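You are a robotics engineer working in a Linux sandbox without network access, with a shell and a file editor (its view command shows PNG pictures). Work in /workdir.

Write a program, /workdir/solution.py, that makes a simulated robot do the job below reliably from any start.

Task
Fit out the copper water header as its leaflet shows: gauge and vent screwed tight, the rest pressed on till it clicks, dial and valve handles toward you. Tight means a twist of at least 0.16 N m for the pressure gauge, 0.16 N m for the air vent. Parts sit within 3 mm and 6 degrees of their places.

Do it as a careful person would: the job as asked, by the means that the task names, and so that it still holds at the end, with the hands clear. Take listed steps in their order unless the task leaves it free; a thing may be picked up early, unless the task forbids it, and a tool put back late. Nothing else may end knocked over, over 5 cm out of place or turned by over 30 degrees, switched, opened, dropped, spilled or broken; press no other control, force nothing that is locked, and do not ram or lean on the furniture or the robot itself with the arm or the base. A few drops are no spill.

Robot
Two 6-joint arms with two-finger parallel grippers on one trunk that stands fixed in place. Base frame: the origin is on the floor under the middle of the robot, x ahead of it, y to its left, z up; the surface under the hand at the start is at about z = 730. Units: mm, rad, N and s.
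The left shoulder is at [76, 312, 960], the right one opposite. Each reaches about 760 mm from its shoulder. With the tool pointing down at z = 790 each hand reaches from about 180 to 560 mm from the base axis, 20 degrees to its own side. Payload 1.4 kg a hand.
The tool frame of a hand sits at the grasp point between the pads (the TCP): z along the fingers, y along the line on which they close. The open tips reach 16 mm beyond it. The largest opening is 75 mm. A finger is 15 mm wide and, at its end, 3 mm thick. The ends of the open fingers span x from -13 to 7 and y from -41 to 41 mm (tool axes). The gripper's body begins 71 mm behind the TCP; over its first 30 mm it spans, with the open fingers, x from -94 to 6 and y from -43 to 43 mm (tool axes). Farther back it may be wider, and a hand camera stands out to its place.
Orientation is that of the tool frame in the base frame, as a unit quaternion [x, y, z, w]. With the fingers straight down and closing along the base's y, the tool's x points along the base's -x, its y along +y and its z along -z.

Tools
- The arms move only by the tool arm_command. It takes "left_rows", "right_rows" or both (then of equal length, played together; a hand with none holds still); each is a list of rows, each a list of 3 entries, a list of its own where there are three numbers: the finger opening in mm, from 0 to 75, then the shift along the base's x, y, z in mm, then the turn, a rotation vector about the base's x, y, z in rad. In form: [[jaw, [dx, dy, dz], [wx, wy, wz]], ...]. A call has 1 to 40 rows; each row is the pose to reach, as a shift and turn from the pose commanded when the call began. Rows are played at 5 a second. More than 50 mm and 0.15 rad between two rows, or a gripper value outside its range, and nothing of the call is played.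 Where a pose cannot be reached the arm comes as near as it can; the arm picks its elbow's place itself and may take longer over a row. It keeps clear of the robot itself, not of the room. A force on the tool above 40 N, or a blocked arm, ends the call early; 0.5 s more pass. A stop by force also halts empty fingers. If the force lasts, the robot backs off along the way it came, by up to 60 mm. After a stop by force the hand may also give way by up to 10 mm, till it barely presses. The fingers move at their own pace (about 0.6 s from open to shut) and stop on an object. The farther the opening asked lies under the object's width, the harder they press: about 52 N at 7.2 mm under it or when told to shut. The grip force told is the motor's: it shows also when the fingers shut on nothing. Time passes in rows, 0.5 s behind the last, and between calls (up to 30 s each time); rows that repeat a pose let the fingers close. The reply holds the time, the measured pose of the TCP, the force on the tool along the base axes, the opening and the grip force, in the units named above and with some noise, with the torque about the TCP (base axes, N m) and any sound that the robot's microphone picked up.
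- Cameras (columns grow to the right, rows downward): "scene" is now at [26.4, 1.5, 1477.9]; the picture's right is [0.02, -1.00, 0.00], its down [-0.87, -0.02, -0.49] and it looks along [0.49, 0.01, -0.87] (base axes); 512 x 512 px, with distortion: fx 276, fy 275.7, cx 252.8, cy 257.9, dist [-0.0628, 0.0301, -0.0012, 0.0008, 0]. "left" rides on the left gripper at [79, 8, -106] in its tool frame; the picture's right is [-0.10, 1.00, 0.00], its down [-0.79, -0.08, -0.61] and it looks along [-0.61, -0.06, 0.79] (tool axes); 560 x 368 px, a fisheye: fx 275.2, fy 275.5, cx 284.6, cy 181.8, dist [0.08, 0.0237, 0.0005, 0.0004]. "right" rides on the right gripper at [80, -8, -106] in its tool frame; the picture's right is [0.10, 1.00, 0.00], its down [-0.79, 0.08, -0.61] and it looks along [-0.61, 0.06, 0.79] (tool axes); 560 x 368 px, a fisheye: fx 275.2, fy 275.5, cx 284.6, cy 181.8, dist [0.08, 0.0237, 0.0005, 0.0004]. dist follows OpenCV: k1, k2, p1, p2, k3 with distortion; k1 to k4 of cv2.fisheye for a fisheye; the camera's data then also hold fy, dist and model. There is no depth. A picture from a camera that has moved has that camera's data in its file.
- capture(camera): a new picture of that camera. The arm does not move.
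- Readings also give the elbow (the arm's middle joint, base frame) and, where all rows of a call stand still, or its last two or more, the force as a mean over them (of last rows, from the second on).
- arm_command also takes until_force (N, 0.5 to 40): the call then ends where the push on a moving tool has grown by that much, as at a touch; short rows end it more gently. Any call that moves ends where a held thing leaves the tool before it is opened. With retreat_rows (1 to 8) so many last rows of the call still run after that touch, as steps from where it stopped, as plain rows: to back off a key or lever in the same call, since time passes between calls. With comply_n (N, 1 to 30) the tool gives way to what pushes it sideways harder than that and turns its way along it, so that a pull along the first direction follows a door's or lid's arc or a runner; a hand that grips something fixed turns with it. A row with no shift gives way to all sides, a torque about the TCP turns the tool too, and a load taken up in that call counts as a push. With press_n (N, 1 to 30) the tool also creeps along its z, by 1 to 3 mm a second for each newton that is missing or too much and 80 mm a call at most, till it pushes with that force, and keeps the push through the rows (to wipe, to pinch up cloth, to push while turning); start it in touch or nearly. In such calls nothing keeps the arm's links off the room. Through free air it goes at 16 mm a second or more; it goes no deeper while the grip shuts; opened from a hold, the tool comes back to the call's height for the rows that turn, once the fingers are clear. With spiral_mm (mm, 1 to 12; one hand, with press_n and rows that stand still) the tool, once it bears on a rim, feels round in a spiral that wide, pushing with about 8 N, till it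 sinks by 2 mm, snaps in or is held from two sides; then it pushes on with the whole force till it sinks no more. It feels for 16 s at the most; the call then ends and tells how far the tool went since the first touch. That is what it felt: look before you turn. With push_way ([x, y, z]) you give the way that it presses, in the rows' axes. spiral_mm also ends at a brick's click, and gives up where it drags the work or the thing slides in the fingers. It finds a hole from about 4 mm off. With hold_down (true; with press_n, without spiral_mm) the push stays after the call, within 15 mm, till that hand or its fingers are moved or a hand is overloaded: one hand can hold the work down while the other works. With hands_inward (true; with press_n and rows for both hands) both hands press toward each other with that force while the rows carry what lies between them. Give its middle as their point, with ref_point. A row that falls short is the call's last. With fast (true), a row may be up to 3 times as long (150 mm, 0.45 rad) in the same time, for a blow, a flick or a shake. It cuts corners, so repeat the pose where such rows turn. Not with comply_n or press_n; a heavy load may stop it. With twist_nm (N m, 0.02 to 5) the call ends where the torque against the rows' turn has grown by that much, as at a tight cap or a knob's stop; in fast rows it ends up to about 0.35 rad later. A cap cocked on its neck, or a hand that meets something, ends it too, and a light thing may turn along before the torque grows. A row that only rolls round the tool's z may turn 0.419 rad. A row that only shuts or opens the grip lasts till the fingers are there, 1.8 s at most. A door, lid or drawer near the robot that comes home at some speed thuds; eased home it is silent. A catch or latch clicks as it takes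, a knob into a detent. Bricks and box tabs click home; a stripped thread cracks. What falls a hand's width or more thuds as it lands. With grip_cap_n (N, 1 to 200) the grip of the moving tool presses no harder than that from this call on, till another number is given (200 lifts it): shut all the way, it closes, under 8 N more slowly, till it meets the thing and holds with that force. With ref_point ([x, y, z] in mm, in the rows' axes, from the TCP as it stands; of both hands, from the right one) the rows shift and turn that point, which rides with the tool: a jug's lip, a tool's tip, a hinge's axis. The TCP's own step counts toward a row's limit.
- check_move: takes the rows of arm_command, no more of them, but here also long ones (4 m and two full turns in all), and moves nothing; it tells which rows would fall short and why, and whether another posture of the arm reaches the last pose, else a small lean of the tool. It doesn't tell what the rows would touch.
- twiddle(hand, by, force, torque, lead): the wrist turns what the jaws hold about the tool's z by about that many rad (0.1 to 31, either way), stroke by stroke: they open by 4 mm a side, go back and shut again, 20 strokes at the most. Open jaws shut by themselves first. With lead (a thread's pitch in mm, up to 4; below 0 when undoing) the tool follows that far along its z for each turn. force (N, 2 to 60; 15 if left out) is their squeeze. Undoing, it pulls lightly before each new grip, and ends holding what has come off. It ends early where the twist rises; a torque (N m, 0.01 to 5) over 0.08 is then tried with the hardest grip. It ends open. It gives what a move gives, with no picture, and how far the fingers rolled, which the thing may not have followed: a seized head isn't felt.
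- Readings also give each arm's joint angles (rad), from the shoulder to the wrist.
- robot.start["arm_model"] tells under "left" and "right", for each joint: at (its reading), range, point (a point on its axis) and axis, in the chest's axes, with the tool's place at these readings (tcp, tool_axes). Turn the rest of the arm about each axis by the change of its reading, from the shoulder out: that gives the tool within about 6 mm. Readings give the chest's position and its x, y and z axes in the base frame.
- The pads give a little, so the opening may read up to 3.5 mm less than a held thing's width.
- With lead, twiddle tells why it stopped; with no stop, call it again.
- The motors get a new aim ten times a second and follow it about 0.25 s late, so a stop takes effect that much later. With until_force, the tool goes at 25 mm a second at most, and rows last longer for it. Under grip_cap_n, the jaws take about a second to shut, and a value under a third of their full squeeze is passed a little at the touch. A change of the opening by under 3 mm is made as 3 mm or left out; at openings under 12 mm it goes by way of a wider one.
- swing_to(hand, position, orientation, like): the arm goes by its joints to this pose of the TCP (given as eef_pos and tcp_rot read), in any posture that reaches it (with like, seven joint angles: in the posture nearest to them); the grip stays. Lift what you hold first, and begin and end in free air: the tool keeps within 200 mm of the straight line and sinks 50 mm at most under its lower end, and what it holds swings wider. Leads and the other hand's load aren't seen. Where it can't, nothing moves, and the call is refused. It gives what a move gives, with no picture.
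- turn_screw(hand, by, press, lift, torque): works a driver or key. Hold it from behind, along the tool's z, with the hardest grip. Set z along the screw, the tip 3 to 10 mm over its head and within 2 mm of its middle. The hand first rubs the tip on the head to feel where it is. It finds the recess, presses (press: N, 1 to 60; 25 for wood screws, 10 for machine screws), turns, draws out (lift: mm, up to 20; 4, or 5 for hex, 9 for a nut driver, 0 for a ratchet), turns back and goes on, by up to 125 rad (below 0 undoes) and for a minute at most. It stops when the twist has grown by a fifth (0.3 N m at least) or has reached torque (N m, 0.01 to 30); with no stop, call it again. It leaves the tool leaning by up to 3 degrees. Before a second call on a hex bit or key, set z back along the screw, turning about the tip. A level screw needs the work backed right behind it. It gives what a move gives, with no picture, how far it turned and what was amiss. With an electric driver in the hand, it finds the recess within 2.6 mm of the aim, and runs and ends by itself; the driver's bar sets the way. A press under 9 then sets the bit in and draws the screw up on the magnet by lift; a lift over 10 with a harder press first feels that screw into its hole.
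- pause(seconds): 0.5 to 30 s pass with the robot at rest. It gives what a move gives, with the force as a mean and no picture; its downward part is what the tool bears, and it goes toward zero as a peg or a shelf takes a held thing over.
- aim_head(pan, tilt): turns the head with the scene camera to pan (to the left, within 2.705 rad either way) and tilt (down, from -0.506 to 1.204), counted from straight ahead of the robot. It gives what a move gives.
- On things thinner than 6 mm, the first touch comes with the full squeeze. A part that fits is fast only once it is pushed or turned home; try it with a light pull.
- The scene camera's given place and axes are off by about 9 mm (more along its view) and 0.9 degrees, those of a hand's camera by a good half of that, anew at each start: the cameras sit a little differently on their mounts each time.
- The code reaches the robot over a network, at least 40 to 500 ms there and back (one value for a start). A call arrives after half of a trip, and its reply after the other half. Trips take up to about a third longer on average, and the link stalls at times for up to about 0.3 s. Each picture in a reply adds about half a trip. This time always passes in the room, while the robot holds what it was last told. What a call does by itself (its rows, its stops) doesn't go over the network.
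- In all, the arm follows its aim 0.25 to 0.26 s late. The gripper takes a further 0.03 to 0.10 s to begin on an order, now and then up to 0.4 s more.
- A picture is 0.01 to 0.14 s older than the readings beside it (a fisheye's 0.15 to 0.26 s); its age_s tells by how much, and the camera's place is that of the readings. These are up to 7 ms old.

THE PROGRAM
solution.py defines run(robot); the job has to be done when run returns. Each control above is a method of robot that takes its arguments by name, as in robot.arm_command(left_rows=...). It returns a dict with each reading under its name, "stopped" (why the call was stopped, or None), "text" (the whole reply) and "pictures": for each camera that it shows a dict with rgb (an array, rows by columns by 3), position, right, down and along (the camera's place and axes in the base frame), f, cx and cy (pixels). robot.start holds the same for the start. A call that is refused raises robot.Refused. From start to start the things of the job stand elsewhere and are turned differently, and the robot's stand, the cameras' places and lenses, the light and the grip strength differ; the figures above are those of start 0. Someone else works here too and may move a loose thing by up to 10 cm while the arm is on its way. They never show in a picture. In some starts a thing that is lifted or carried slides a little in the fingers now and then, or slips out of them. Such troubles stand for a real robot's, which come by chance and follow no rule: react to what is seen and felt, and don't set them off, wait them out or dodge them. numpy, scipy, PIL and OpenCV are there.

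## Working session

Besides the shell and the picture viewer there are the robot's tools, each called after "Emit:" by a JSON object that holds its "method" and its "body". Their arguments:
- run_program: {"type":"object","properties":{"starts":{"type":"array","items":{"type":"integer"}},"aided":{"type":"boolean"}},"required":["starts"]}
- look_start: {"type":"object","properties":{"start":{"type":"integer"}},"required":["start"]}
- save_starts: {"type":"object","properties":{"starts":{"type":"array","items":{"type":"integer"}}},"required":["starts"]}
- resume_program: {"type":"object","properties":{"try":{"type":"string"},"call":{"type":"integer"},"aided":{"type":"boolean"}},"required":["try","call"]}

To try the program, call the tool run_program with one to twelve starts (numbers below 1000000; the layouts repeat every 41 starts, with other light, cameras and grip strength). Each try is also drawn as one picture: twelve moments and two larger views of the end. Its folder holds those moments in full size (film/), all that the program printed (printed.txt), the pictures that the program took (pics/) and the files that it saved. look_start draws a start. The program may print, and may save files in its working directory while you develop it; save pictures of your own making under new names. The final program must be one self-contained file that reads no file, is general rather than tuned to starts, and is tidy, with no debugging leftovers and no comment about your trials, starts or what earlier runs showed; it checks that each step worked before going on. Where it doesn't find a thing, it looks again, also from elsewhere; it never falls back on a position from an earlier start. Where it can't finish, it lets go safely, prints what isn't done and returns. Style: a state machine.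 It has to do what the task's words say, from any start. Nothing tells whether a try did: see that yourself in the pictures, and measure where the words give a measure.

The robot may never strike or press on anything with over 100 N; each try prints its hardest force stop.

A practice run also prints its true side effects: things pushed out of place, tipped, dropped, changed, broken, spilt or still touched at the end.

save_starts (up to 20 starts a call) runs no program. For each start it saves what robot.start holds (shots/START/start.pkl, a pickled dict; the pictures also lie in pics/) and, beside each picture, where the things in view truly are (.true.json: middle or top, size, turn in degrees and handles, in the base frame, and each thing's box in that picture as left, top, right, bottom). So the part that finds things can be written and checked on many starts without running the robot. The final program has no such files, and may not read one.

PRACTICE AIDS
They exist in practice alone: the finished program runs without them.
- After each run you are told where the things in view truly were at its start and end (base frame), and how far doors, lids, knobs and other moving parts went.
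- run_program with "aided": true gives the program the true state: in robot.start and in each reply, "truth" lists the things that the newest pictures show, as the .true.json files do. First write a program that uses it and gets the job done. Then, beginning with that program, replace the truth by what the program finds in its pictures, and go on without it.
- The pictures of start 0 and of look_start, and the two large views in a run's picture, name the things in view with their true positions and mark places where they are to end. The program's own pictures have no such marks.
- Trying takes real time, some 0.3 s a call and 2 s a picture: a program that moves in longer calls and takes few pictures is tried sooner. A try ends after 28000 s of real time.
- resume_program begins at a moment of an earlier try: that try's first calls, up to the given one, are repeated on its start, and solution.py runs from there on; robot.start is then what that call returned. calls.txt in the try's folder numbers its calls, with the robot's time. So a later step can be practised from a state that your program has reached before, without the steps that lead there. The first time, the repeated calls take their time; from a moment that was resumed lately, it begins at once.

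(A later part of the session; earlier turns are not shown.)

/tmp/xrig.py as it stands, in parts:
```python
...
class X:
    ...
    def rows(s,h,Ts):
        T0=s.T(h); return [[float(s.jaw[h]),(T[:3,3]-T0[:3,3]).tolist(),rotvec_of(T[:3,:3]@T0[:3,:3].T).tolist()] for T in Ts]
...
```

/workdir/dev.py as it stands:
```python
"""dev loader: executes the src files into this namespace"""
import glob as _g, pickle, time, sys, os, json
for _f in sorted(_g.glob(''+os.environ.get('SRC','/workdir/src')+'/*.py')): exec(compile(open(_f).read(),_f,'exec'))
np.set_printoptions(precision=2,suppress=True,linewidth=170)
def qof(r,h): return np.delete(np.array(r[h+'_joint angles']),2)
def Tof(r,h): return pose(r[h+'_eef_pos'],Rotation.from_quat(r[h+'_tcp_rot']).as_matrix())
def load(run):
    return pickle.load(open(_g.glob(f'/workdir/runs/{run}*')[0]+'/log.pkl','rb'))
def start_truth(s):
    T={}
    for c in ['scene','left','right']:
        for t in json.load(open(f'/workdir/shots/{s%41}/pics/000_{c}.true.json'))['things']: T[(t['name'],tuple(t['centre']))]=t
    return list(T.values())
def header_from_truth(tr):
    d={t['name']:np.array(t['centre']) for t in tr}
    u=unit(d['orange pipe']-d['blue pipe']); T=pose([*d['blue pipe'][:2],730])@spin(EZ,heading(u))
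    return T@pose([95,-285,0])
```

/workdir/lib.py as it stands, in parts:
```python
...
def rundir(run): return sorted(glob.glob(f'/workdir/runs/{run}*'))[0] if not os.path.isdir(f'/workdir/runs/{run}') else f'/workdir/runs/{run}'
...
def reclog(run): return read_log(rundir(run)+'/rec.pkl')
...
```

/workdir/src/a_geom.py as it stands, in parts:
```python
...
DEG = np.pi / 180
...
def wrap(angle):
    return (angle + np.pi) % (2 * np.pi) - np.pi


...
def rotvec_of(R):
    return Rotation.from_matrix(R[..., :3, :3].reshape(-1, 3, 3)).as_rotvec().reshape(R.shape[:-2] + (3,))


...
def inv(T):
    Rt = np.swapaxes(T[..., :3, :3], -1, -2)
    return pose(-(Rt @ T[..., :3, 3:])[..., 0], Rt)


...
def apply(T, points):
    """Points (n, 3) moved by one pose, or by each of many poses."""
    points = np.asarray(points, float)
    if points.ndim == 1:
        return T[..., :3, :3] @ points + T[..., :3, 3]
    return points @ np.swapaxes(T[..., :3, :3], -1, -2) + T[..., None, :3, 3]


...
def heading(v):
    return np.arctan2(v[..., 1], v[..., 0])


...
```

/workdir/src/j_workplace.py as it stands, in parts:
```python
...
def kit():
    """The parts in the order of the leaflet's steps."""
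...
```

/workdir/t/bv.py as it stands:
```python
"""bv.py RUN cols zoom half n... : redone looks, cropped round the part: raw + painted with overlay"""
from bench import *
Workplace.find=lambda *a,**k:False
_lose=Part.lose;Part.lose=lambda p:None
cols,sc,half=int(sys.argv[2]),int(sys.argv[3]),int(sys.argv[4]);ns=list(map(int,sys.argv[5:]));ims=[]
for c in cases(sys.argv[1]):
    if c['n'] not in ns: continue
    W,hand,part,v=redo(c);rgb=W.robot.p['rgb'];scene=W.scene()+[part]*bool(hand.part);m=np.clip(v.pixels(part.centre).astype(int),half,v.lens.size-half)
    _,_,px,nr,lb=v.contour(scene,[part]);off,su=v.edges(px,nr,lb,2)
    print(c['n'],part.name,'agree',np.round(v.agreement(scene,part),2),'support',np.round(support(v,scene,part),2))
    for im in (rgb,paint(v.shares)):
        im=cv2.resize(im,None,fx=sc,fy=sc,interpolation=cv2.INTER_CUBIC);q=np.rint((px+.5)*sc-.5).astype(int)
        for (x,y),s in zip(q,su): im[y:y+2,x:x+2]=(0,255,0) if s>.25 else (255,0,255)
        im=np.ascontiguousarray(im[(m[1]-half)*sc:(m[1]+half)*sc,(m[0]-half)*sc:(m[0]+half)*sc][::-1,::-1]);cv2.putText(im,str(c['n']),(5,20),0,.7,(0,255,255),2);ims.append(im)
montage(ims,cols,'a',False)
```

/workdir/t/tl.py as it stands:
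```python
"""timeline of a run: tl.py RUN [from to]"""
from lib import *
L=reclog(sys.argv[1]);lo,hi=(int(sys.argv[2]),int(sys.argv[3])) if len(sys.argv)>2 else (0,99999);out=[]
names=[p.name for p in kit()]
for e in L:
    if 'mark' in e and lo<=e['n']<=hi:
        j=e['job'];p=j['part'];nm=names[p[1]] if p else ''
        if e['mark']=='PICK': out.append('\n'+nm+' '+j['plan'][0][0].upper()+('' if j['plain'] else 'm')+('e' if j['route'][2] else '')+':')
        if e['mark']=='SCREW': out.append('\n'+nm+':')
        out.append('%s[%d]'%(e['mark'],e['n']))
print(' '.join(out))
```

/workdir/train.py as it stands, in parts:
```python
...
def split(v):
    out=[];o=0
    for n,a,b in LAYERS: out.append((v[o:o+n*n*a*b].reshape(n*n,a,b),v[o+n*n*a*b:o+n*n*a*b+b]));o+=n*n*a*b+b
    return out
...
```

```bash
cd /workdir && cat > t/gy.py <<'E'
"""gy.py RUN from to : true yaw of the gauge in header frame, call by call"""
from lib import *
run=rundir(sys.argv[1]);st=int(run.split('start')[1]);L=reclog(sys.argv[1]);lo,hi=int(sys.argv[2]),int(sys.argv[3]);H=header_from_truth(start_truth(st));name=sys.argv[4] if len(sys.argv)>4 else 'pressure gauge'
for e in L:
    if not lo<=e.get('n',-1)<=hi: continue
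    if 'mark' in e: print('--',e['mark'])
    if 'call' in e:
        r=e['reply'];s=''
        for t in r.get('truth') or []:
            if t['name']==name: s=' yaw %.1f tilt %s c %s foot %s'%(wrap((t['yaw']+90)*DEG-heading(H[:3,0]))/DEG,t['tilt'],apply(inv(H),t['centre']).round(1),t['foot_top_z'][0]-730)
        if e['call']=='arm_command':
            a=e['args'];sd='left' if 'left_rows' in a else 'right';rows=a[sd+'_rows']
            print(e['n'],'n%d j%d'%(len(rows),rows[-1][0]),np.array(rows[-1][1]).round(1),(np.array(rows[-1][2])/DEG).round(1),'F',r[sd+'_force'],'M',r[sd+'_moment'],'w',r[sd+'_grip_width'],r.get('heard') or '',r['stopped'] or '')
        else: print(e['n'],e['call'],s)
E
./py t/gy.py 039_start81 111 145; ./py t/gy.py 039_start81 195 252
```

```text
111 capture  yaw -1.0 tilt 1 c [  0. 187. 131.] foot 93.0
-- SET_ON
112 n4 j0 [ -0.6   2.6 -23.6] [-0.2  0.2  0.5] F [-0.2, -0.1, 0.5] M [0.06, 0.01, 0.02] w 21.5  
113 n2 j0 [ 0.8 -1.2 -0.1] [ 0.1 -0.1  0. ] F [-3.2, 1.6, -0.9] M [0.02, 0.01, -0.02] w 21.5  
114 n2 j0 [ 0.1 -0.3  1.4] [ 0.1 -0.2  0.1] F [-0.5, 0.9, -0.2] M [0.03, 0.03, 0.01] w 21.5  
115 n2 j0 [-0.9 -0.2 -0.3] [ 0.1 -0.   0.1] F [2.6, -1.1, -0.3] M [0.0, 0.02, -0.03] w 21.5  
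116 n2 j0 [0.5 0.3 0.8] [ 0.1 -0.2  0.2] F [3.4, -1.5, -0.3] M [0.01, 0.0, 0.01] w 21.5  
117 capture  yaw 0.0 tilt 1 c [ -1. 190. 106.] foot 68.0
118 n2 j0 [-0.   0.  -3.3] [0. 0. 0.] F [-0.5, -0.3, -0.3] M [-0.03, -0.01, -0.03] w 21.5  
119 n2 j0 [-0.6  0.2 -3.3] [0.  0.1 0. ] F [-6.9, 2.9, -1.3] M [-0.07, -0.03, -0.01] w 21.5  
120 n2 j0 [ 0.2 -0.  -3.3] [-0.1  0.1  0. ] F [3.0, 0.0, 1.4] M [0.05, 0.65, -0.06] w 21.5  
121 n25 j0 [ 0. -0.  0.] [0. 0. 0.] F [6.7, -1.1, -0.9] M [0.19, 0.68, -0.05] w 21.5  
122 capture  yaw 0.0 tilt 0 c [  0. 190.  98.] foot 61.0
123 n2 j0 [ 0.9 -0.1  1.5] [ 0.2 -0.5  0.3] F [8.4, -2.0, -1.4] M [0.2, 0.82, 0.0] w 21.5  
124 n2 j35 [0. 0. 0.] [0. 0. 0.] F [1.3, 0.3, 0.1] M [0.04, -0.01, 0.01] w 35.3  
125 n5 j35 [-0.6  6.2 44.6] [ 0. -0.  0.] F [-0.3, 0.4, -1.1] M [-0.02, -0.01, -0.02] w 35.3  
126 capture  yaw 0.0 tilt 0 c [  0. 190.  98.] foot 61.0
-- CHOOSE
-- SCREW
127 n16 j70 [-1.2 -6.5  2.5] [ 6.1  7.4 89.8] F [2.1, -1.2, 0.4] M [-0.03, -0.01, 0.01] w 70.5  
128 capture  yaw 0.0 tilt 0 c [  0. 190.  98.] foot 61.0
129 n4 j70 [  1.4  -2.4 -30.8] [ 0.4 -0.8  0.7] F [2.0, -0.7, 0.1] M [0.01, 0.02, 0.01] w 70.5  
130 capture  yaw 0.0 tilt 0 c [  0. 190.  98.] foot 61.0
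131 n3 j70 [ -0.   -2.  -16.2] [-0.2 -0.4 -0.4] F [3.5, -0.1, -0.2] M [-0.02, 0.03, 0.01] w 70.5  
132 n2 j70 [-0.8  0.  -1.3] [-0.   0.2 -0.3] F [0.8, 0.7, 0.2] M [-0.02, -0.01, -0.02] w 70.5  
133 n2 j0 [0. 0. 0.] [0. 0. 0.] F [-4.6, 0.7, -0.1] M [-0.05, -0.02, 0.0] w 46.9  
134 n18 j0 [-0.3  3.2  0.7] [  -0.2   -0.6 -110.7] F [10.1, -1.0, 0.4] M [0.24, 1.29, 0.04] w 46.9  
135 n2 j0 [ 1.4  1.4 -2.7] [ 0.1 -0.4  0. ] F [-2.4, 1.3, -0.7] M [0.08, 0.35, 0.03] w 46.9  
136 n2 j70 [-0.  0.  0.] [0. 0. 0.] F [2.5, -1.8, 0.7] M [0.05, 0.01, -0.01] w 69.9  
137 n22 j70 [ 1.2 -2.8  2.5] [  0.3   2.2 147. ] F [7.1, -1.5, 0.2] M [-0.03, 0.05, 0.0] w 69.9  
138 n6 j70 [0.8 0.7 0. ] [ 0.2  0.5 33.4] F [3.7, -0.9, -1.2] M [0.02, -0.02, -0.04] w 69.9  
139 n2 j70 [-0.6  1.   2.7] [0.  0.  0.6] F [3.1, -0.2, 0.0] M [0.0, 0.06, -0.03] w 69.9  
140 capture  yaw -110.0 tilt 0 c [  0. 190.  98.] foot 60.0
141 n2 j0 [ 0. -0. -0.] [0. 0. 0.] F [2.1, -1.5, -0.6] M [0.04, -0.01, -0.01] w 46.9  
142 n22 j0 [-2.5  0.2  0.4] [  -0.6   -2.1 -147.2] F [12.6, -2.0, 0.8] M [-0.2, 1.47, 0.06] w 46.9  
143 n6 j0 [ 0.3  0.8 -0.1] [ -0.1  -0.5 -33.4] F [4.6, -0.5, 0.1] M [-0.13, 0.38, 0.07] w 46.9  
144 n2 j0 [ 0.1  0.3 -0.8] [-0.8  0.   0.7] F [-2.7, 1.6, 0.0] M [0.05, 0.11, -0.04] w 46.9  
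145 n2 j70 [ 0. -0.  0.] [0. 0. 0.] F [-2.8, 0.5, -1.1] M [0.0, -0.03, 0.0] w 69.9  
195 capture  yaw -109.0 tilt 0 c [  0. 190.  94.] foot 56.0
196 n2 j0 [ 0. -0.  0.] [0. 0. 0.] F [1.9, -0.7, 0.7] M [0.09, 0.2, 0.04] w 47.1  
197 n22 j0 [-3.   0.1  0.2] [  -0.7   -2.  -148.3] F [5.6, -1.3, 1.8] M [-0.04, 0.48, 0.07] w 46.9  
198 n6 j0 [ 0.3  0.9 -0.1] [ -0.1  -0.5 -33.7] F [9.6, -0.9, 0.6] M [-0.13, 1.48, 0.02] w 46.9  
199 n2 j0 [-0.2 -0.3  0.3] [-1.   0.4  0.8] F [4.1, -0.7, 0.3] M [0.11, 0.57, 0.04] w 46.9  
200 n2 j70 [0. 0. 0.] [0. 0. 0.] F [-0.1, 0.1, -0.7] M [-0.01, 0.04, 0.01] w 69.9  
201 n22 j70 [ 2.2 -1.5 -1.1] [  1.6   3.1 145.4] F [7.2, -1.2, -0.2] M [-0.05, 0.04, 0.0] w 69.9  
202 n6 j70 [0.8 0.7 0. ] [ 0.2  0.4 33.3] F [1.2, 0.1, -0.3] M [-0.05, -0.03, -0.01] w 69.9  
203 n2 j70 [-0.1 -0.1 -0.2] [0.1 0.2 0.1] F [-0.7, 0.9, 0.6] M [-0.01, -0.03, 0.0] w 69.9  
204 capture  yaw 71.0 tilt 0 c [  0. 190.  93.] foot 55.0
205 n2 j0 [0. 0. 0.] [0. 0. 0.] F [3.3, -1.7, 0.5] M [0.59, 0.98, -0.02] w 47.3  
206 n4 j0 [-0.3 -1.1  0.5] [ -0.1  -0.2 -14.9] F [-1.5, 0.8, -0.1] M [-0.06, -0.1, 0.06] w 47.3  
207 n2 j0 [-0.   0.4 -0.3] [-0.  -0.  -2.4] F [-4.6, 0.8, 0.4] M [0.04, -0.06, 0.07] w 47.3  
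208 n2 j0 [-0.1  0.  -0.1] [-0.  -0.  -2.5] F [-2.7, 0.9, -0.5] M [-0.17, -0.16, -0.01] w 47.3  
209 n2 j0 [-0.1  0.  -0. ] [-0.  -0.  -2.5] F [-4.1, 0.1, -0.2] M [-0.26, -0.31, 0.1] w 47.3  
210 n2 j0 [-0.1  0.  -0. ] [-0.  -0.  -2.5] F [-4.4, 1.0, -0.1] M [-0.03, 0.07, 0.08] w 47.3  
211 n2 j0 [-0.1 -0.  -0. ] [-0.  -0.  -2.5] F [-4.5, 0.5, -1.1] M [-0.13, -0.17, 0.04] w 47.3  
212 n2 j0 [-0.1 -0.  -0. ] [-0.  -0.  -2.5] F [-3.2, 2.4, -0.6] M [-0.07, -0.14, 0.08] w 47.1  
213 n2 j0 [-0.1 -0.  -0. ] [-0.  -0.  -2.5] F [-5.1, 0.5, 0.8] M [-0.03, -0.22, 0.06] w 47.1  
214 n2 j0 [-0.1 -0.  -0. ] [-0.  -0.  -2.5] F [4.4, -2.4, 3.2] M [0.16, 0.1, 0.06] w 47.1  
215 n2 j0 [-0.1 -0.  -0. ] [-0.  -0.  -2.5] F [-2.8, 0.7, -1.0] M [-0.05, -0.01, 0.06] w 47.1  
216 n2 j0 [-0.1 -0.  -0. ] [-0.  -0.  -2.5] F [-4.2, 1.6, 0.6] M [-0.07, -0.09, 0.05] w 47.1  
217 n2 j0 [-0.1 -0.  -0. ] [-0.  -0.  -2.5] F [-4.3, 0.2, 0.6] M [-0.08, -0.14, 0.09] w 47.1  
218 n2 j0 [-0.1 -0.  -0. ] [-0.  -0.  -2.5] F [5.1, -1.0, 1.7] M [0.12, 0.23, 0.04] w 47.1  
219 n2 j0 [-0.1 -0.  -0. ] [-0.  -0.  -2.5] F [-3.0, 0.6, 0.2] M [-0.03, 0.0, 0.1] w 47.1  
220 n2 j0 [-0.1 -0.  -0. ] [-0.  -0.  -2.5] F [-3.5, 1.5, -0.3] M [-0.05, -0.08, 0.04] w 47.1  
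221 n2 j0 [-0.1 -0.  -0. ] [-0.  -0.  -2.5] F [-2.4, 1.4, -0.1] M [-0.05, -0.12, 0.07] w 47.1  
222 n2 j0 [-0.1 -0.  -0. ] [-0.  -0.  -2.5] F [-5.0, 1.4, 0.1] M [-0.16, -0.2, 0.07] w 47.1  
223 n2 j0 [-0.1 -0.  -0. ] [-0.  -0.  -2.5] F [-5.3, 1.8, 0.8] M [-0.11, -0.21, 0.05] w 47.1  
224 n2 j0 [-0.1 -0.  -0. ] [-0.  -0.  -2.5] F [6.0, -1.2, 0.0] M [0.04, 0.2, 0.08] w 47.1  
225 n2 j0 [-0.1 -0.  -0. ] [-0.  -0.  -2.5] F [-4.3, 0.6, -2.5] M [-0.07, -0.07, 0.1] w 47.1  
226 n2 j0 [-0.1  0.  -0. ] [-0.  -0.  -2.5] F [1.9, -0.6, -1.0] M [-0.04, 0.14, 0.14] w 47.1  
227 n2 j0 [-0.1  0.  -0. ] [-0.  -0.  -2.5] F [-4.3, 0.4, -0.2] M [-0.08, -0.11, 0.13] w 47.1  
228 n2 j0 [-0.1  0.  -0. ] [-0.  -0.  -2.5] F [5.5, -2.2, 2.1] M [0.0, 0.14, 0.16] w 47.1  
229 n2 j0 [-0.1  0.  -0. ] [-0.  -0.  -2.5] F [4.9, -0.9, 1.5] M [0.04, 0.21, 0.21] w 47.1  
230 n2 j0 [-0.1  0.  -0. ] [-0.  -0.  -2.5] F [3.7, -2.1, 1.0] M [0.05, 0.21, 0.21] w 47.1  
231 n2 j0 [-0.1  0.  -0. ] [-0.  -0.  -2.5] F [-2.3, 0.7, -0.9] M [0.02, 0.02, 0.28] w 47.1  
232 n2 j0 [-0.1  0.  -0. ] [-0.  -0.  -2.5] F [-5.0, 1.4, -0.7] M [-0.09, -0.18, 0.27] w 47.1  
233 n2 j0 [-0.1  0.  -0. ] [-0.  -0.  -2.5] F [-0.1, 0.3, -0.3] M [0.0, -0.01, 0.33] w 47.1  
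234 n2 j0 [-0.1  0.  -0. ] [-0.  -0.  -2.5] F [5.1, -1.6, 1.3] M [-0.01, 0.16, 0.32] w 47.1  
235 n2 j0 [-0.1  0.  -0. ] [-0.  -0.  -2.5] F [-4.7, 1.8, -0.8] M [-0.05, -0.25, 0.28] w 47.1  
236 n2 j0 [-0.1  0.  -0. ] [-0.  -0.  -2.5] F [3.8, -0.8, 0.7] M [-0.08, 0.16, 0.72] w 47.1  
237 n3 j0 [-0.2 -0.9  1.2] [-0.5  0.   4.4] F [5.6, -1.6, -0.4] M [0.01, 0.28, 0.04] w 47.1  
238 n2 j70 [-0. -0.  0.] [0. 0. 0.] F [0.5, -0.3, 0.2] M [0.0, 0.0, 0.0] w 70.1  
239 n5 j70 [-3.3  1.3 44.9] [ 0. -0.  0.] F [0.2, 0.2, -1.6] M [0.0, -0.01, 0.0] w 70.1  
240 capture  yaw -15.0 tilt 0 c [  0. 190.  93.] foot 55.0
-- CHECK
-- CHOOSE
-- SCREW
241 n16 j70 [ 5.8 -3.8 -0.4] [ 0.6  1.4 90.2] F [-4.0, 1.0, 0.5] M [-0.02, -0.02, 0.0] w 70.1  
242 capture  yaw -15.0 tilt 0 c [  0. 190.  93.] foot 55.0
243 n4 j70 [  2.1   3.1 -32.4] [0.1 0.1 0.1] F [2.4, -1.3, 0.2] M [-0.06, -0.01, 0.03] w 70.1  
244 capture  yaw -15.0 tilt 0 c [  0. 190.  93.] foot 55.0
245 n3 j70 [  0.9   0.7 -16.6] [-0.  -0.1  0.2] F [0.3, -0.3, 0.3] M [0.01, 0.04, 0.0] w 70.1  
246 n2 j0 [0. 0. 0.] [0. 0. 0.] F [2.5, -0.5, -0.3] M [-0.02, 0.09, 0.01] w 21.5  
247 n2 j0 [-1.  -0.2  0.6] [-0.1 -0.1 -2.4] F [5.2, -2.4, 0.7] M [0.28, 0.5, 0.28] w 21.5  
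248 n2 j0 [-0.1 -0.1  0. ] [-0.  -0.  -2.5] F [-5.9, 0.2, -0.7] M [-0.2, -0.61, 0.82] w 21.5  
249 n3 j0 [ 0.2 -0.3 -2.3] [0.1 0.2 4.6] F [-2.8, 0.7, 0.2] M [-0.03, -0.22, 0.1] w 21.5  
250 n2 j70 [0. 0. 0.] [0. 0. 0.] F [-2.7, 0.8, -0.3] M [-0.03, 0.0, 0.02] w 69.9  
251 n5 j70 [-1.3 -2.4 45. ] [-0.  0.  0.] F [-0.6, 0.2, -0.5] M [-0.01, -0.03, 0.0] w 69.9  
252 capture  yaw -15.0 tilt 0 c [  0. 190.  93.] foot 55.0
-- CHECK
-- CHOOSE
-- SCREW
```

```bash
cd /workdir && cat > t/tq.py <<'E'
"""tq.py RUN... : torque profile of the last stroke of the first SCREW of each threaded part"""
from lib import *
for run in sys.argv[1:]:
    st=int(rundir(run).split('start')[1]);L=reclog(run);H=header_from_truth(start_truth(st));state='';done=set();prof=[];yaw=None;first=None;setin=None
    for e in L:
        if 'mark' in e:
            if state=='SCREW' and name not in done and prof:
                done.add(name);print(run[4:],name[:4],'first %.0f end %.0f'%(first,yaw),' '.join('%.0f:%.2f'%p for p in last[-14:]))
            state=e['mark'];cur=e['job']['part'];name=kit()[cur[1]].name if cur else None;prof=[];first=None
        if state!='SCREW' or 'call' not in e: continue
        r=e['reply']
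        if e['call']=='capture':
            for t in r.get('truth') or []:
                if t['name']==name: yaw=wrap((t['yaw']+90)*DEG-heading(H[:3,0]))/DEG;first=yaw if first is None else first;at=yaw;last=prof;prof=[] if prof and 0 else prof;R0=None
        if e['call']=='arm_command':
            a=e['args'];sd='left' if 'left_rows' in a else 'right';rows=a[sd+'_rows'];R=Tof(r,sd)
            if rows[-1][0]==0 and yaw is not None:
                if R0 is not None: at+=rotvec_of(R@inv(R0))[2]/DEG;prof.append((wrap((at-first)*DEG)/DEG,r[sd+'_moment'][2]))
                R0=R
E
./py t/tq.py 039_start45 039_start59 039_start81 039_start64 039_start70 039_start83 039_start51 039_start62 038_start0
```

```text
start45 pres first 0 end -1 26:0.07 24:0.11 22:0.14 19:0.13 17:0.13 15:0.15 12:0.22 10:0.23 8:0.28 5:0.29 3:0.24 0:0.34 -1:0.60 -1:0.01
start45 air  first -112 end -146 -9:0.15 -11:0.10 -14:0.17 -13:0.06 -17:0.15 -19:0.17 -21:0.24 -23:0.19 -26:0.27 -28:0.29 -31:0.30 -33:0.28 -35:0.53 -34:0.03
start59 pres first -1 end 0 27:0.05 25:0.12 22:0.06 20:0.11 18:0.17 15:0.19 13:0.28 11:0.22 8:0.30 6:0.30 4:0.33 1:0.26 1:0.82 1:0.01
start59 air  first -114 end -113 27:0.08 24:0.12 21:0.10 19:0.13 17:0.13 15:0.18 12:0.15 10:0.22 7:0.28 5:0.26 3:0.35 0:0.32 -2:0.44 -2:0.06
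start81 pres first 0 end -15 12:0.08 10:0.10 7:0.14 5:0.13 2:0.16 0:0.21 -2:0.21 -4:0.28 -7:0.27 -9:0.33 -12:0.32 -14:0.28 -15:0.72 -14:0.04
start81 air  first -77 end -77 24:0.07 21:0.09 19:0.16 17:0.11 14:0.20 12:0.20 10:0.17 7:0.14 5:0.23 3:0.28 -0:0.27 -2:0.43 -3:0.53 -3:0.04
start64 pres first 0 end 1 28:0.10 25:0.11 23:0.11 20:0.14 17:0.16 16:0.17 13:0.20 11:0.17 8:0.27 6:0.30 4:0.31 2:0.27 -0:0.44 -0:0.06
start64 air  first 161 end 161 24:0.07 22:0.12 19:0.12 17:0.15 15:0.14 12:0.22 10:0.17 7:0.27 5:0.31 3:0.31 0:0.36 -2:0.29 -3:0.52 -3:-0.14
start70 pres first 0 end 1 28:0.05 25:0.03 23:0.08 21:0.13 19:0.23 16:0.16 14:0.20 11:0.21 9:0.30 7:0.28 4:0.30 2:0.29 0:0.58 1:-0.01
start70 air  first -88 end -89 26:0.05 24:0.08 22:0.08 19:0.17 17:0.08 15:0.27 12:0.21 10:0.27 7:0.26 5:0.26 3:0.31 -0:0.30 -1:0.55 -1:0.12
start83 pres first 1 end 1 25:0.15 22:0.00 23:-0.09 19:0.13 16:0.10 14:0.10 12:0.21 10:0.23 7:0.20 6:0.28 3:0.36 0:0.23 -0:0.68 -0:0.05
start83 air  first -63 end -64 24:0.03 21:0.09 19:0.09 16:0.14 14:0.14 12:0.17 9:0.22 7:0.16 5:0.31 3:0.30 -0:0.25 -3:0.28 -4:0.51 -3:0.01
start51 pres first 1 end 1 25:0.12 23:0.09 21:0.08 19:0.11 16:0.17 14:0.14 12:0.19 9:0.22 7:0.28 4:0.30 2:0.29 -1:0.38 -1:0.80 -1:-0.04
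start51 air  first -79 end -79 25:0.09 24:0.05 21:0.14 19:0.13 16:0.06 14:0.15 12:0.19 9:0.21 7:0.20 5:0.29 2:0.29 -0:0.30 -2:0.53 -2:-0.15
start62 pres first 0 end -20 4:0.02 2:0.09 -1:0.10 -2:0.14 -5:0.22 -7:0.23 -9:0.19 -12:0.23 -15:0.26 -17:0.25 -19:0.30 -21:0.35 -23:0.49 -22:0.11
start62 air  first 68 end 68 27:0.07 25:0.09 23:0.08 21:0.10 18:0.17 16:0.17 13:0.14 11:0.20 8:0.21 6:0.32 4:0.29 1:0.36 -1:0.49 -0:0.02
start0 pres first 1 end 0 24:0.06 22:0.10 20:0.12 17:0.16 15:0.13 13:0.23 10:0.28 8:0.26 6:0.28 3:0.36 1:0.29 -1:0.31 -2:0.76 -2:0.02
start0 air  first 161 end 160 26:0.07 24:0.16 21:0.12 19:0.15 17:0.25 14:0.20 12:0.25 10:0.28 7:0.26 5:0.26 2:0.30 0:0.30 -1:0.74 -0:0.02
```

```bash
cd /workdir && cat > t/g1.py <<'E'
"""g1.py RUN... : the end of SET_ON and the first stroke of each threaded part"""
from lib import *
for run in sys.argv[1:]:
    L=reclog(run);state='';done=set();k=0
    for e in L:
        if 'mark' in e:
            state=e['mark'];cur=e['job']['part'];name=kit()[cur[1]].name if cur else None;k=0;prev=None
        if state!='SCREW' or name in done or e.get('call')!='arm_command': continue
        a=e['args'];sd='left' if 'left_rows' in a else 'right';rows=a[sd+'_rows'];r=e['reply'];T=Tof(r,sd)
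        if rows[-1][0]==0:
            k+=1
            print(run[9:],name[:4],e['n'],'n%d'%len(rows),'d',(T[:3,3]-prev[:3,3]).round(1),(rotvec_of(T@inv(prev))/DEG).round(1),'F',r[sd+'_force'],'M',r[sd+'_moment'],'w',r[sd+'_grip_width'],r.get('heard') or '')
            if k==2: done.add(name)
        prev=T
E
./py t/g1.py 039_start45 039_start59 039_start81 039_start64 039_start70 039_start83 039_start51 039_start62; grep -h -i "heard" -r runs/039_start81/calls.txt | head; ./py t/gy.py 039_start62 25 110 | grep -A22 "SET_ON" | head -60
```

```text
45 pres 130 n2 d [-0.3  0.  -0.9] [ 0.3 -0.   0. ] F [-0.2, -0.7, 0.9] M [0.03, 0.09, 0.0] w 47.0 
45 pres 131 n16 d [ 4.3 -0.2  0.2] [   2.1    0.6 -101.2] F [-10.1, 1.2, -3.8] M [-0.1, -1.23, 0.06] w 47.0 
45 air  316 n2 d [ 0.  -0.2 -0.8] [-0.2 -0.1  0.1] F [-4.7, -1.7, 0.2] M [0.01, -0.01, 0.04] w 31.0 
45 air  317 n15 d [1.4 1.7 0.5] [  1.1   0.2 -91.8] F [9.4, 3.7, 0.3] M [-0.32, 0.33, -0.1] w 31.0 
59 pres 117 n2 d [ 0.5 -0.5 -0.9] [0. 0. 0.] F [2.2, -0.9, 2.3] M [0.21, 0.12, 0.01] w 47.0 
59 pres 118 n19 d [ 0.8 -0.6 -0.4] [   3.7   -4.7 -119.3] F [9.8, -3.6, 3.0] M [0.1, 0.71, 0.06] w 47.0 
59 air  278 n2 d [-1.9  0.1 -0.3] [ 0.1  0.6 -0.1] F [-1.1, 1.3, -0.1] M [-0.07, -0.24, 0.0] w 31.6 
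59 air  279 n21 d [-5.6 -0.4 -3.7] [ -10.8   -8.2 -141.9] F [1.8, 1.2, 0.4] M [-0.14, -0.18, 0.07] w 31.0 
81 pres 133 n2 d [-0.8  0.2 -1.5] [ 0.   0.2 -0.1] F [-4.6, 0.7, -0.1] M [-0.05, -0.02, 0.0] w 46.9 
81 pres 134 n18 d [ 1.3  4.1 -0.6] [   0.1   -0.8 -110.4] F [10.1, -1.0, 0.4] M [0.24, 1.29, 0.04] w 46.9 
81 air  352 n2 d [-0.1  0.  -0.2] [-0.2  0.6 -0.6] F [-7.3, -1.8, -0.6] M [0.22, -1.08, 0.06] w 31.2 
81 air  353 n21 d [-4.8 -0.1  1.2] [  -4.2    1.8 -141.9] F [3.6, 0.6, 0.6] M [0.11, -0.09, 0.07] w 31.0 
64 pres 106 n2 d [ 0.  -0.1  0. ] [-0.2 -0.  -0. ] F [-0.4, 0.4, 0.1] M [0.03, 0.04, 0.02] w 47.0 
64 pres 107 n19 d [-2.5  0.5  0.7] [   4.6   -5.4 -117.4] F [4.1, 0.8, -0.6] M [-0.19, 0.29, 0.0] w 47.0 
64 air  266 n2 d [ 0.1  0.3 -0.2] [ 0.  -0.2  0.1] F [0.9, 0.1, 2.8] M [0.0, 0.08, 0.01] w 31.0 
64 air  267 n21 d [ 3.6 -4.6 -2.5] [   8.8    2.5 -142.5] F [4.6, 0.6, 0.4] M [0.11, 0.01, 0.1] w 31.0 
70 pres 134 n2 d [-0.2  0.3 -0.5] [-0.   0.1 -0. ] F [-4.8, 2.1, -0.1] M [-0.06, -0.21, 0.06] w 47.1 
70 pres 135 n19 d [ 1.8  0.9 -0.4] [   4.5   -1.3 -120.3] F [-3.8, 2.1, -2.2] M [0.01, 0.01, 0.0] w 47.1 
70 air  353 n2 d [-1.4 -0.9 -0.4] [ 0.2  0.3 -0.2] F [2.3, -0.4, -0.1] M [-0.09, -0.14, 0.02] w 31.5 
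70 air  354 n21 d [-0.9  2.2  0.6] [   0.2    2.2 -142.1] F [-0.1, -0.8, -2.9] M [0.29, -0.59, 0.06] w 30.9 
83 pres 94 n2 d [-0.3 -0.6  0.1] [-0.5 -0.1 -0. ] F [5.3, -3.2, 1.1] M [0.14, 0.14, 0.01] w 47.1 
83 pres 95 n12 d [-1.1  2.  -1.4] [  0.8   2.6 -69.7] F [-3.4, 0.6, 0.2] M [-0.07, 0.36, 0.02] w 47.1 
83 air  321 n2 d [-0.5  0.5  0.3] [-0.   0.2  0. ] F [-6.0, -0.4, 1.2] M [-0.03, -0.2, 0.06] w 31.1 
83 air  322 n21 d [ 0.4  0.  -0.6] [   1.7   -3.3 -142.7] F [6.1, -0.9, -0.1] M [-0.04, 0.28, 0.09] w 30.9 
51 pres 137 n2 d [-0.4  0.4 -0.5] [0. 0. 0.] F [4.4, -0.5, 1.6] M [0.12, 0.26, 0.04] w 47.0 
51 pres 138 n18 d [ 3.1  4.4 -2.3] [  -3.1    1.8 -115.1] F [-7.4, 3.5, 0.2] M [-0.05, -0.62, -0.02] w 47.0 
51 air  292 n2 d [-0.9  0.2 -0.4] [-0.   0.3 -0.2] F [-5.4, -1.3, -0.5] M [0.08, -0.79, 0.05] w 31.0 
51 air  293 n21 d [2.4 1.7 0.1] [   1.     0.2 -142.3] F [7.6, 1.6, -2.1] M [-0.09, 0.37, 0.07] w 31.0 
62 pres 89 n2 d [ 0.  -0.6 -1. ] [0.4 0.  0.4] F [-2.5, -0.5, 0.0] M [-0.03, 0.03, 0.02] w 21.5 
62 pres 90 n22 d [-1.9  1.7 -0.3] [  -1.5    0.7 -139.7] F [2.2, 1.4, 0.0] M [-0.18, -0.02, 0.09] w 21.3 
62 air  310 n2 d [-0.4  0.4  0.1] [ 0.1  0.2 -0.1] F [-0.1, 2.3, 0.5] M [-0.09, -0.1, 0.02] w 31.0 
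62 air  311 n21 d [ 0.   3.  -0.3] [  -2.2    0.4 -142.5] F [0.9, -1.3, -0.7] M [-0.25, -0.24, 0.08] w 30.8 
-- SET_ON
69 n4 j0 [  0.2   0.8 -18.9] [-0.6  0.3 -0. ] F [1.3, -0.6, 0.3] M [0.02, 0.0, 0.0] w 46.7  
70 n2 j0 [ 0.3 -1.  -0.2] [-0.1 -0.1 -0.3] F [0.8, 0.1, -0.9] M [0.05, -0.01, 0.01] w 46.7  
71 n2 j0 [ 0.4 -0.6  0.6] [-0.1 -0.1 -0.1] F [1.0, 0.0, -0.4] M [-0.01, 0.06, 0.01] w 46.7  
72 capture  yaw 0.0 tilt 1 c [ -0.2 188.8 108. ] foot 70.0
73 n2 j0 [0.4 0.5 0.6] [ 0.3 -0.4  0.7] F [1.9, 0.3, -0.5] M [0.01, 0.02, 0.0] w 46.7  
74 capture  yaw 0.0 tilt 1 c [ -0.2 190.2 108. ] foot 70.0
75 n2 j0 [-0.   0.  -3.3] [0. 0. 0.] F [-0.6, 0.2, -0.5] M [-0.02, 0.04, 0.0] w 46.7  
76 n2 j0 [-0.4 -0.2 -3.3] [-0.   0.1 -0.1] F [-0.1, 0.2, -0.7] M [0.02, 0.01, 0.0] w 46.7  
77 n2 j0 [-0.6 -0.  -3.3] [-0.   0.1 -0.1] F [0.0, -0.2, -0.4] M [0.0, 0.05, 0.01] w 46.7  
78 n25 j0 [ 0. -0.  0.] [0. 0. 0.] F [1.6, 0.0, -1.4] M [0.19, -0.02, 0.04] w 46.7  
79 capture  yaw 0.0 tilt 0 c [ -0.2 190.2  98. ] foot 61.0
80 n2 j0 [ 1.2  0.6 -0. ] [ 0.4  0.3 -0.1] F [-1.5, -1.0, -1.8] M [0.16, -0.35, -0.02] w 46.7  
81 n2 j60 [0. 0. 0.] [0. 0. 0.] F [-0.3, -0.6, -0.2] M [0.06, -0.01, 0.0] w 60.8  
82 n5 j60 [-3.9  4.  44.6] [ 0.  0. -0.] F [0.5, -0.1, -0.3] M [-0.01, 0.01, 0.01] w 60.8  
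83 capture  yaw 0.0 tilt 0 c [ -0.2 190.2  98. ] foot 61.0
-- CHOOSE
-- SCREW
84 n16 j70 [ 5.9 -4.7  0.6] [ 0.5 15.4 89.3] F [-2.1, 0.2, -0.1] M [-0.04, -0.06, 0.0] w 69.7  
85 capture  yaw 0.0 tilt 0 c [ -0.2 190.2  98. ] foot 61.0
86 n4 j70 [ -0.5   0.3 -31.3] [0.3 0.7 0.7] F [0.0, 0.1, 0.5] M [0.02, 0.0, -0.01] w 69.7  
87 capture  yaw 0.0 tilt 0 c [ -0.2 190.2  98. ] foot 61.0
88 n3 j70 [  0.2  -0.9 -15.9] [ 0.2 -0.1  0.1] F [-0.3, 0.0, 1.0] M [0.03, 0.03, -0.01] w 69.7  
```

```bash
cd /workdir && ./py t/tl.py 039_start64 | tail -32; ./py t/ev.py 039_start64 600 1100 | grep -E "blue valve|red valve" | cut -c1-140 | head -70
```

```text
air vent: SCREW[260] CHECK[361] CHOOSE[361] 
outer stop cap L: PICK[361] CARRY[371] SET_ON[373] PRESS[383] CHECK[392] CHOOSE[392] 
inner stop cap Lm: PICK[392] CARRY[400] PUT_DOWN[402] CHOOSE[409] 
inner stop cap R: PICK[409] CARRY[420] SET_ON[422] PRESS[431] CHECK[440] CHOOSE[440] 
orange valve R: PICK[440] CARRY[451] PUT_DOWN[454] CHOOSE[463] 
orange valve R: PICK[463] CARRY[472] SET_ON[474] PRESS[481] CHECK[494] CHOOSE[496] 
white valve R: PICK[496] CARRY[504] PUT_DOWN[506] CHOOSE[512] 
white valve R: PICK[512] CARRY[520] SET_ON[522] PRESS[529] CHECK[542] CHOOSE[544] 
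blue valve L: PICK[544] CARRY[554] PUT_DOWN[557] CHOOSE[567] 
blue valve L: PICK[567] CARRY[575] SET_ON[577] PRESS[587] CHECK[611] CHOOSE[611] PUSH_HOME[611] CHECK[630] CHOOSE[630] 
blue valve L: PICK[630] PRESS[637] CHECK[648] CHOOSE[648] PUSH_HOME[648] CHECK[669] CHOOSE[669] 
blue valve R: PICK[669] PRESS[676] CHECK[688] CHOOSE[688] PUSH_HOME[688] CHECK[711] CHOOSE[711] 
blue valve L: PICK[711] PRESS[718] CHECK[729] CHOOSE[729] PUSH_HOME[729] CHECK[750] CHOOSE[750] 
blue valve R: PICK[750] PRESS[757] CHECK[766] CHOOSE[766] PUSH_HOME[766] CHECK[788] CHOOSE[788] 
blue valve L: PICK[788] PRESS[794] CHECK[805] CHOOSE[805] PUSH_HOME[805] CHECK[824] CHOOSE[824] 
blue valve L: PICK[824] PRESS[830] CHECK[841] CHOOSE[841] PUSH_HOME[841] CHECK[862] CHOOSE[862] 
blue valve R: PICK[862] PRESS[872] CHECK[882] CHOOSE[882] PUSH_HOME[882] CHECK[909] CHOOSE[909] 
blue valve R: PICK[909] PRESS[916] CHECK[926] CHOOSE[926] PUSH_HOME[926] CHECK[948] CHOOSE[948] 
blue valve L: PICK[948] PRESS[954] CHECK[965] CHOOSE[965] 
red valve R: PICK[965] CARRY[975] PUT_DOWN[978] CHOOSE[985] 
red valve L: PICK[985] CARRY[996] SET_ON[999] PRESS[1010] CHECK[1021] CHOOSE[1021] PUSH_HOME[1021] CHECK[1040] CHOOSE[1040] 
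red valve L: PICK[1040] PRESS[1046] CHECK[1058] CHOOSE[1058] PUSH_HOME[1058] CHECK[1084] CHOOSE[1084] 
red valve L: PICK[1084] PRESS[1091] CHECK[1101] CHOOSE[1101] PUSH_HOME[1101] CHECK[1120] CHOOSE[1120] 
red valve L: PICK[1120] PRESS[1126] CHECK[1137] CHOOSE[1137] PUSH_HOME[1137] CHECK[1154] CHOOSE[1154] 
red valve L: PICK[1154] PRESS[1161] CHECK[1185] CHOOSE[1185] PUSH_HOME[1185] CHECK[1204] CHOOSE[1204] 
red valve R: PICK[1204] PRESS[1213] CHECK[1224] CHOOSE[1224] PUSH_HOME[1224] CHECK[1243] CHOOSE[1243] 
red valve L: PICK[1243] PRESS[1250] CHECK[1262] CHOOSE[1262] PUSH_HOME[1262] CHECK[1281] CHOOSE[1281] 
red valve R: PICK[1281] PRESS[1288] CHECK[1298] CHOOSE[1298] PUSH_HOME[1298] CHECK[1319] CHOOSE[1319] 
red valve L: PICK[1319] PRESS[1325] CHECK[1335] CHOOSE[1335] PUSH_HOME[1335] CHECK[1357] CHOOSE[1357] 
red valve L: PICK[1357] RECOVER[1361] CHOOSE[1363] 
orange pipe L: PICK[1363] CARRY[1373] SET_ON[1375] PRESS[1410] CHECK[1420] CHOOSE[1420] 
white pipe L: PICK[1420] CARRY[1430] SET_ON[1432] PRESS[1443] CHECK[1451] CHOOSE[1451] INSPECT[1451] FINISH[1455] END[1457]
611 PRESS let_go l sure 0.82 blue valve [-0.59 -0.35  0.13] tilt 2.0/180.0 yaw 179.4 foot 60
613 PUSH_HOME follow l sure 0.78 blue valve [ 0.11 -0.1  -0.71] tilt 1.1/180.0 yaw 179.3 foot 60
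616 PUSH_HOME follow l sure 0.78 blue valve [ 0.28 -0.23 -0.69] tilt 0.9/180.0 yaw 179.3 foot 60
632 PICK follow l sure 0.82 blue valve [ 0.13 -0.01 -0.77] tilt 1.0/180.0 yaw 178.6 foot 60
634 PICK follow l sure 0.78 blue valve [ 0.09  0.08 -0.86] tilt 0.9/180.0 yaw 179.0 foot 60
648 PRESS let_go l sure 0.82 blue valve [-0.38  0.38  0.55] tilt 2.3/180.0 yaw -179.8 foot 60
650 PUSH_HOME follow l sure 0.77 blue valve [-0.1   0.38  0.23] tilt 2.3/180.0 yaw 179.9 foot 60
654 PUSH_HOME follow l sure 0.77 blue valve [0.09 0.43 0.23] tilt 2.2/180.0 yaw 179.9 foot 60
672 PICK follow r sure 0.84 blue valve [ 0.24 -0.04  0.19] tilt 1.9/180.0 yaw 179.6 foot 60
674 PICK follow r sure 0.83 blue valve [ 0.47 -0.26 -0.36] tilt 1.7/180.0 yaw 179.6 foot 60
688 PRESS let_go r sure 0.86 blue valve [-0.52 -0.09  0.47] tilt 1.8/180.0 yaw 179.4 foot 60
691 PUSH_HOME follow l sure 0.77 blue valve [-0.05 -0.1  -0.25] tilt 1.3/180.0 yaw 179.3 foot 60
695 PUSH_HOME follow l sure 0.77 blue valve [ 0.04 -0.25 -0.28] tilt 1.2/180.0 yaw 179.3 foot 60
713 PICK follow l sure 0.80 blue valve [-0.07 -0.   -0.72] tilt 1.0/180.0 yaw 179.4 foot 60
715 PICK follow l sure 0.81 blue valve [ 0.05  0.02 -0.89] tilt 1.0/180.0 yaw 179.4 foot 60
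729 PRESS let_go l sure 0.81 blue valve [-1.04 -0.3   0.12] tilt 1.6/180.0 yaw -179.9 foot 60
731 PUSH_HOME follow l sure 0.80 blue valve [-0.   -0.07 -0.58] tilt 0.9/180.0 yaw -179.9 foot 60
733 PUSH_HOME follow l sure 0.80 blue valve [ 0.16 -0.2  -0.56] tilt 0.8/180.0 yaw -180.0 foot 60
753 PICK follow r sure 0.82 blue valve [ 0.15  0.1  -0.73] tilt 0.6/180.0 yaw 179.3 foot 60
755 PICK follow r sure 0.77 blue valve [ 0.32  0.14 -0.94] tilt 0.4/180.0 yaw 179.5 foot 60
766 PRESS let_go r sure 0.82 blue valve [-0.11  0.17 -0.11] tilt 0.9/180.0 yaw -179.4 foot 60
769 PUSH_HOME follow l sure 0.81 blue valve [ 0.51  0.42 -0.8 ] tilt 0.3/180.0 yaw -179.9 foot 60
773 PUSH_HOME follow l sure 0.78 blue valve [ 0.59  0.28 -0.72] tilt 0.4/180.0 yaw 179.9 foot 60
790 PICK follow l sure 0.83 blue valve [ 0.95 -0.37 -1.03] tilt 0.3/180.0 yaw -179.8 foot 60
792 PICK follow l sure 0.82 blue valve [ 1.08 -0.37 -1.11] tilt 0.2/180.0 yaw -180.0 foot 60
805 PRESS let_go l sure 0.83 blue valve [-0.7  -0.2   0.36] tilt 1.6/180.0 yaw -179.0 foot 60
807 PUSH_HOME follow l sure 0.77 blue valve [ 0.01  0.37 -0.71] tilt 0.4/180.0 yaw -179.4 foot 60
810 PUSH_HOME follow l sure 0.76 blue valve [ 0.23  0.23 -0.72] tilt 0.4/180.0 yaw -179.9 foot 60
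826 PICK follow l sure 0.76 blue valve [ 0.71 -0.17 -0.48] tilt 0.5/180.0 yaw 179.2 foot 60
828 PICK follow l sure 0.78 blue valve [ 0.83 -0.4  -0.73] tilt 0.2/180.0 yaw 179.3 foot 60
841 PRESS let_go l sure 0.77 blue valve [ 0.06  0.45 -0.01] tilt 1.5/180.0 yaw 178.1 foot 60
843 PUSH_HOME follow l sure 0.79 blue valve [-0.01  0.28 -0.35] tilt 1.5/180.0 yaw 178.3 foot 60
847 PUSH_HOME follow l sure 0.78 blue valve [ 0.27  0.25 -0.29] tilt 1.3/180.0 yaw 178.6 foot 60
865 PICK follow r sure 0.82 blue valve [ 0.32 -0.15 -0.8 ] tilt 1.0/180.0 yaw 179.8 foot 60
867 PICK follow r sure 0.80 blue valve [ 0.48 -0.42 -0.78] tilt 0.8/180.0 yaw -179.8 foot 60
882 PRESS let_go r sure 0.82 blue valve [-1.15 -0.3   0.41] tilt 1.9/180.0 yaw -179.3 foot 60
885 PUSH_HOME follow l sure 0.78 blue valve [-0.19 -0.15 -0.31] tilt 1.2/180.0 yaw -179.6 foot 60
890 PUSH_HOME follow l sure 0.78 blue valve [ 0.11 -0.25 -0.39] tilt 1.0/180.0 yaw 179.9 foot 60
912 PICK follow r sure 0.79 blue valve [ 0.48 -0.41 -0.62] tilt 0.5/180.0 yaw -179.8 foot 60
914 PICK follow r sure 0.78 blue valve [ 0.68 -0.08 -0.7 ] tilt 0.5/180.0 yaw -179.7 foot 60
926 PRESS let_go r sure 0.80 blue valve [-0.15 -0.57  0.19] tilt 1.9/180.0 yaw -178.8 foot 60
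929 PUSH_HOME follow l sure 0.77 blue valve [ 0.19 -0.23 -0.56] tilt 0.3/180.0 yaw -179.3 foot 60
932 PUSH_HOME follow l sure 0.78 blue valve [ 0.35 -0.44 -0.63] tilt 0.1/180.0 yaw -179.7 foot 60
950 PICK follow l sure 0.81 blue valve [ 0.53 -0.4  -0.85] tilt 0.5/180.0 yaw -179.3 foot 60
952 PICK follow l sure 0.78 blue valve [ 0.71 -0.1  -0.82] tilt 0.6/180.0 yaw -179.2 foot 60
965 PRESS let_go l sure 0.80 blue valve [ 0.15 -0.57  0.16] tilt 2.1/180.0 yaw -179.2 foot 60
969 PICK follow r sure 0.81 red valve [-1.14  0.22  0.44] tilt 88.7/90.0 yaw 176.3 foot -7
971 PICK follow r sure 0.78 red valve [-1.12  0.26  0.43] tilt 88.6/90.0 yaw 176.3 foot -7
975 PICK pick r sure 0.63 red valve held 0.22 [-1.52 -0.58 -0.16] tilt 87.8/91.0 yaw 174.5 foot 17
978 CARRY carry r sure 0.85 red valve held 0.50 [-1.12  0.11  1.55] tilt 1.5/177.0 yaw 177.4 foot 26
985 PUT_DOWN let_go r sure 0.73 red valve [-0.42  0.85  0.25] tilt 1.3/180.0 yaw 178.8 foot 0
989 PICK follow l sure 0.76 red valve [ 0.68 -0.77 -0.75] tilt 1.2/180.0 yaw 179.6 foot 0
991 PICK follow l sure 0.74 red valve [ 0.61 -1.03 -1.06] tilt 0.9/180.0 yaw 179.5 foot 0
996 PICK pick l sure 0.78 red valve held 0.63 [-0.09 -1.04 -1.35] tilt 0.2/180.0 yaw 179.9 foot 26
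999 CARRY carry l sure 0.82 red valve held 0.54 [ 0.48 -0.42 -0.15] tilt 0.4/180.0 yaw -179.1 foot 107
1002 SET_ON bring l sure 0.79 red valve held 0.56 [ 1.1  -0.39 -0.41] tilt 0.5/180.0 yaw 179.9 foot 85
1021 PRESS let_go l sure 0.72 red valve [-0.49  0.04 -0.24] tilt 1.5/180.0 yaw -178.8 foot 60
1023 PUSH_HOME follow l sure 0.78 red valve [ 0.1   0.29 -0.67] tilt 1.3/180.0 yaw -179.3 foot 60
1026 PUSH_HOME follow l sure 0.78 red valve [ 0.37  0.11 -0.91] tilt 1.0/180.0 yaw -179.6 foot 60
1042 PICK follow l sure 0.77 red valve [ 0.7  -0.41 -1.15] tilt 0.8/180.0 yaw 178.7 foot 60
1044 PICK follow l sure 0.68 red valve [ 1.19 -0.56 -0.99] tilt 0.8/180.0 yaw 179.0 foot 60
1058 PRESS let_go l sure 0.80 red valve [-0.48 -0.01  0.39] tilt 1.8/180.0 yaw -179.5 foot 60
1060 PUSH_HOME follow l sure 0.81 red valve [ 0.14  0.2  -0.08] tilt 1.2/180.0 yaw -179.3 foot 60
1064 PUSH_HOME follow l sure 0.82 red valve [ 0.39  0.03 -0.37] tilt 1.2/180.0 yaw -179.4 foot 60
1086 PICK follow l sure 0.82 red valve [ 0.28 -0.02 -0.59] tilt 1.2/180.0 yaw -179.5 foot 60
1088 PICK follow l sure 0.80 red valve [ 0.49 -0.1  -1.07] tilt 1.1/180.0 yaw -179.8 foot 60
```

```bash
cd /workdir && cat lv.py | head -40; ./py t/ev.py 039_start64 544 590 | cut -c1-140;  ./py t/bv.py 039_start64 6 3 52 547 549 567 570 575 611 969 971 985 989 996 1002
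```

```text
"""lv.py RUN cols scale n... [f] [p] [c=l,t,r,b]: looks (by call number) with overlay; f = use final parts; p = painted; r = raw"""
from lib import *
L=reclog(sys.argv[1]);K=looks(L);cols,sc=int(sys.argv[2]),float(sys.argv[3]);A=sys.argv[4:];ns=[int(a) for a in A if a.isdigit()]
for a in A:
    if '-' in a and a[0].isdigit(): lo,hi=map(int,a.split('-'));ns+=list(range(lo,hi+1))
crop=[list(map(int,a[2:].split(','))) for a in A if a.startswith('c=')]
last=[e['world'] for e in L if 'world' in e][-1];ims=[]
for k in K:
    if k["view"] is None and k["side"]!="scene" or ns and k["n"] not in ns or (k['side']=='scene' and not ns): continue
    W=world_of(L,k['after'] or k['before']);p=pic_of(k['e'])
    if 'f' in A:
        for q,d in zip(W.parts,last['parts']): q.__dict__.update(d)
    v=cam_of(W,k,p);scene=W.scene();h=W.hands.get(k['side'])
    if h and h.part: scene=scene+[Thing(h.part.shape,v.pose@h.fingers.pose@inv(h.grasp))]
    rgb=paint(material_shares(p['rgb'])) if 'p' in A else p['rgb']
    im=cv2.resize(rgb,None,fx=sc,fy=sc,interpolation=cv2.INTER_CUBIC)
    if 'r' not in A and len(scene)>1:
        px=v.contour(scene,scene[1:])[2];q=np.rint((px+.5)*sc-.5).astype(int);im[q[:,1],q[:,0]]=(0,255,0)
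    if h: im=np.ascontiguousarray(im[::-1,::-1])
    if crop: l,t,r,b=(int(c*sc) for c in crop[0]);im=np.ascontiguousarray(im[t:b,l:r])
    cv2.putText(im,'%d %s'%(k['n'],k['side'][0]),(5,20),0,.7,(255,0,255),2);ims.append(im)
montage(ims,cols,'a',False)
544 CHECK look_at r sure 0.93 white valve [-1.14  0.12  0.23] tilt 0.3/1.0 yaw 0.2 foot 60
548 PICK follow l sure 0.64 blue valve [ 1.24 -0.51 -0.82] tilt 89.2/90.0 yaw 178.1 foot -7
550 PICK follow l sure 0.64 blue valve [ 1.43  0.01 -1.37] tilt 89.1/90.0 yaw 177.7 foot -7
554 PICK pick l sure 0.70 blue valve held 0.67 [ 1.62  0.78 -2.33] tilt 89.0/90.0 yaw 177.2 foot 21
557 CARRY carry l sure 0.68 blue valve held 0.55 [ 0.05  0.07 -0.99] tilt 1.0/178.0 yaw -179.4 foot 29
567 PUT_DOWN let_go l sure 0.60 blue valve [ 0.2   1.52 -0.5 ] tilt 1.8/180.0 yaw 179.8 foot 0
569 PICK follow l sure 0.81 blue valve [ 0.91 -0.45 -0.9 ] tilt 1.8/180.0 yaw 179.8 foot 0
571 PICK follow l sure 0.72 blue valve [ 0.91 -0.45 -0.9 ] tilt 1.8/180.0 yaw 179.8 foot 0
575 PICK pick l sure 0.82 blue valve held 0.69 [ 0.99 -0.25 -1.28] tilt 1.6/180.0 yaw 179.9 foot 26
577 CARRY carry l sure 0.92 blue valve held 0.53 [-0.03 -0.26 -0.26] tilt 0.6/178.0 yaw 179.6 foot 105
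579 SET_ON bring l sure 0.91 blue valve held 0.58 [0.17 0.33 0.01] tilt 0.1/179.0 yaw 179.7 foot 86
567 blue valve agree [   0.81 1854.62] support [  0.54 341.  ]
575 blue valve agree [  0.72 950.48] support [  0.69 132.  ]
611 blue valve agree [   0.81 1229.04] support [  0.66 244.  ]
969 red valve agree [  0.71 333.26] support [ 0.55 89.  ]
971 red valve agree [ 0.1  94.52] support [ 0.05 22.  ]
985 red valve agree [  0.74 933.12] support [  0.59 172.  ]
989 red valve agree [   0.82 1508.94] support [  0.72 267.  ]
996 red valve agree [   0.82 1560.88] support [  0.63 277.  ]
1002 red valve agree [   0.79 1572.41] support [  0.56 267.  ]
```

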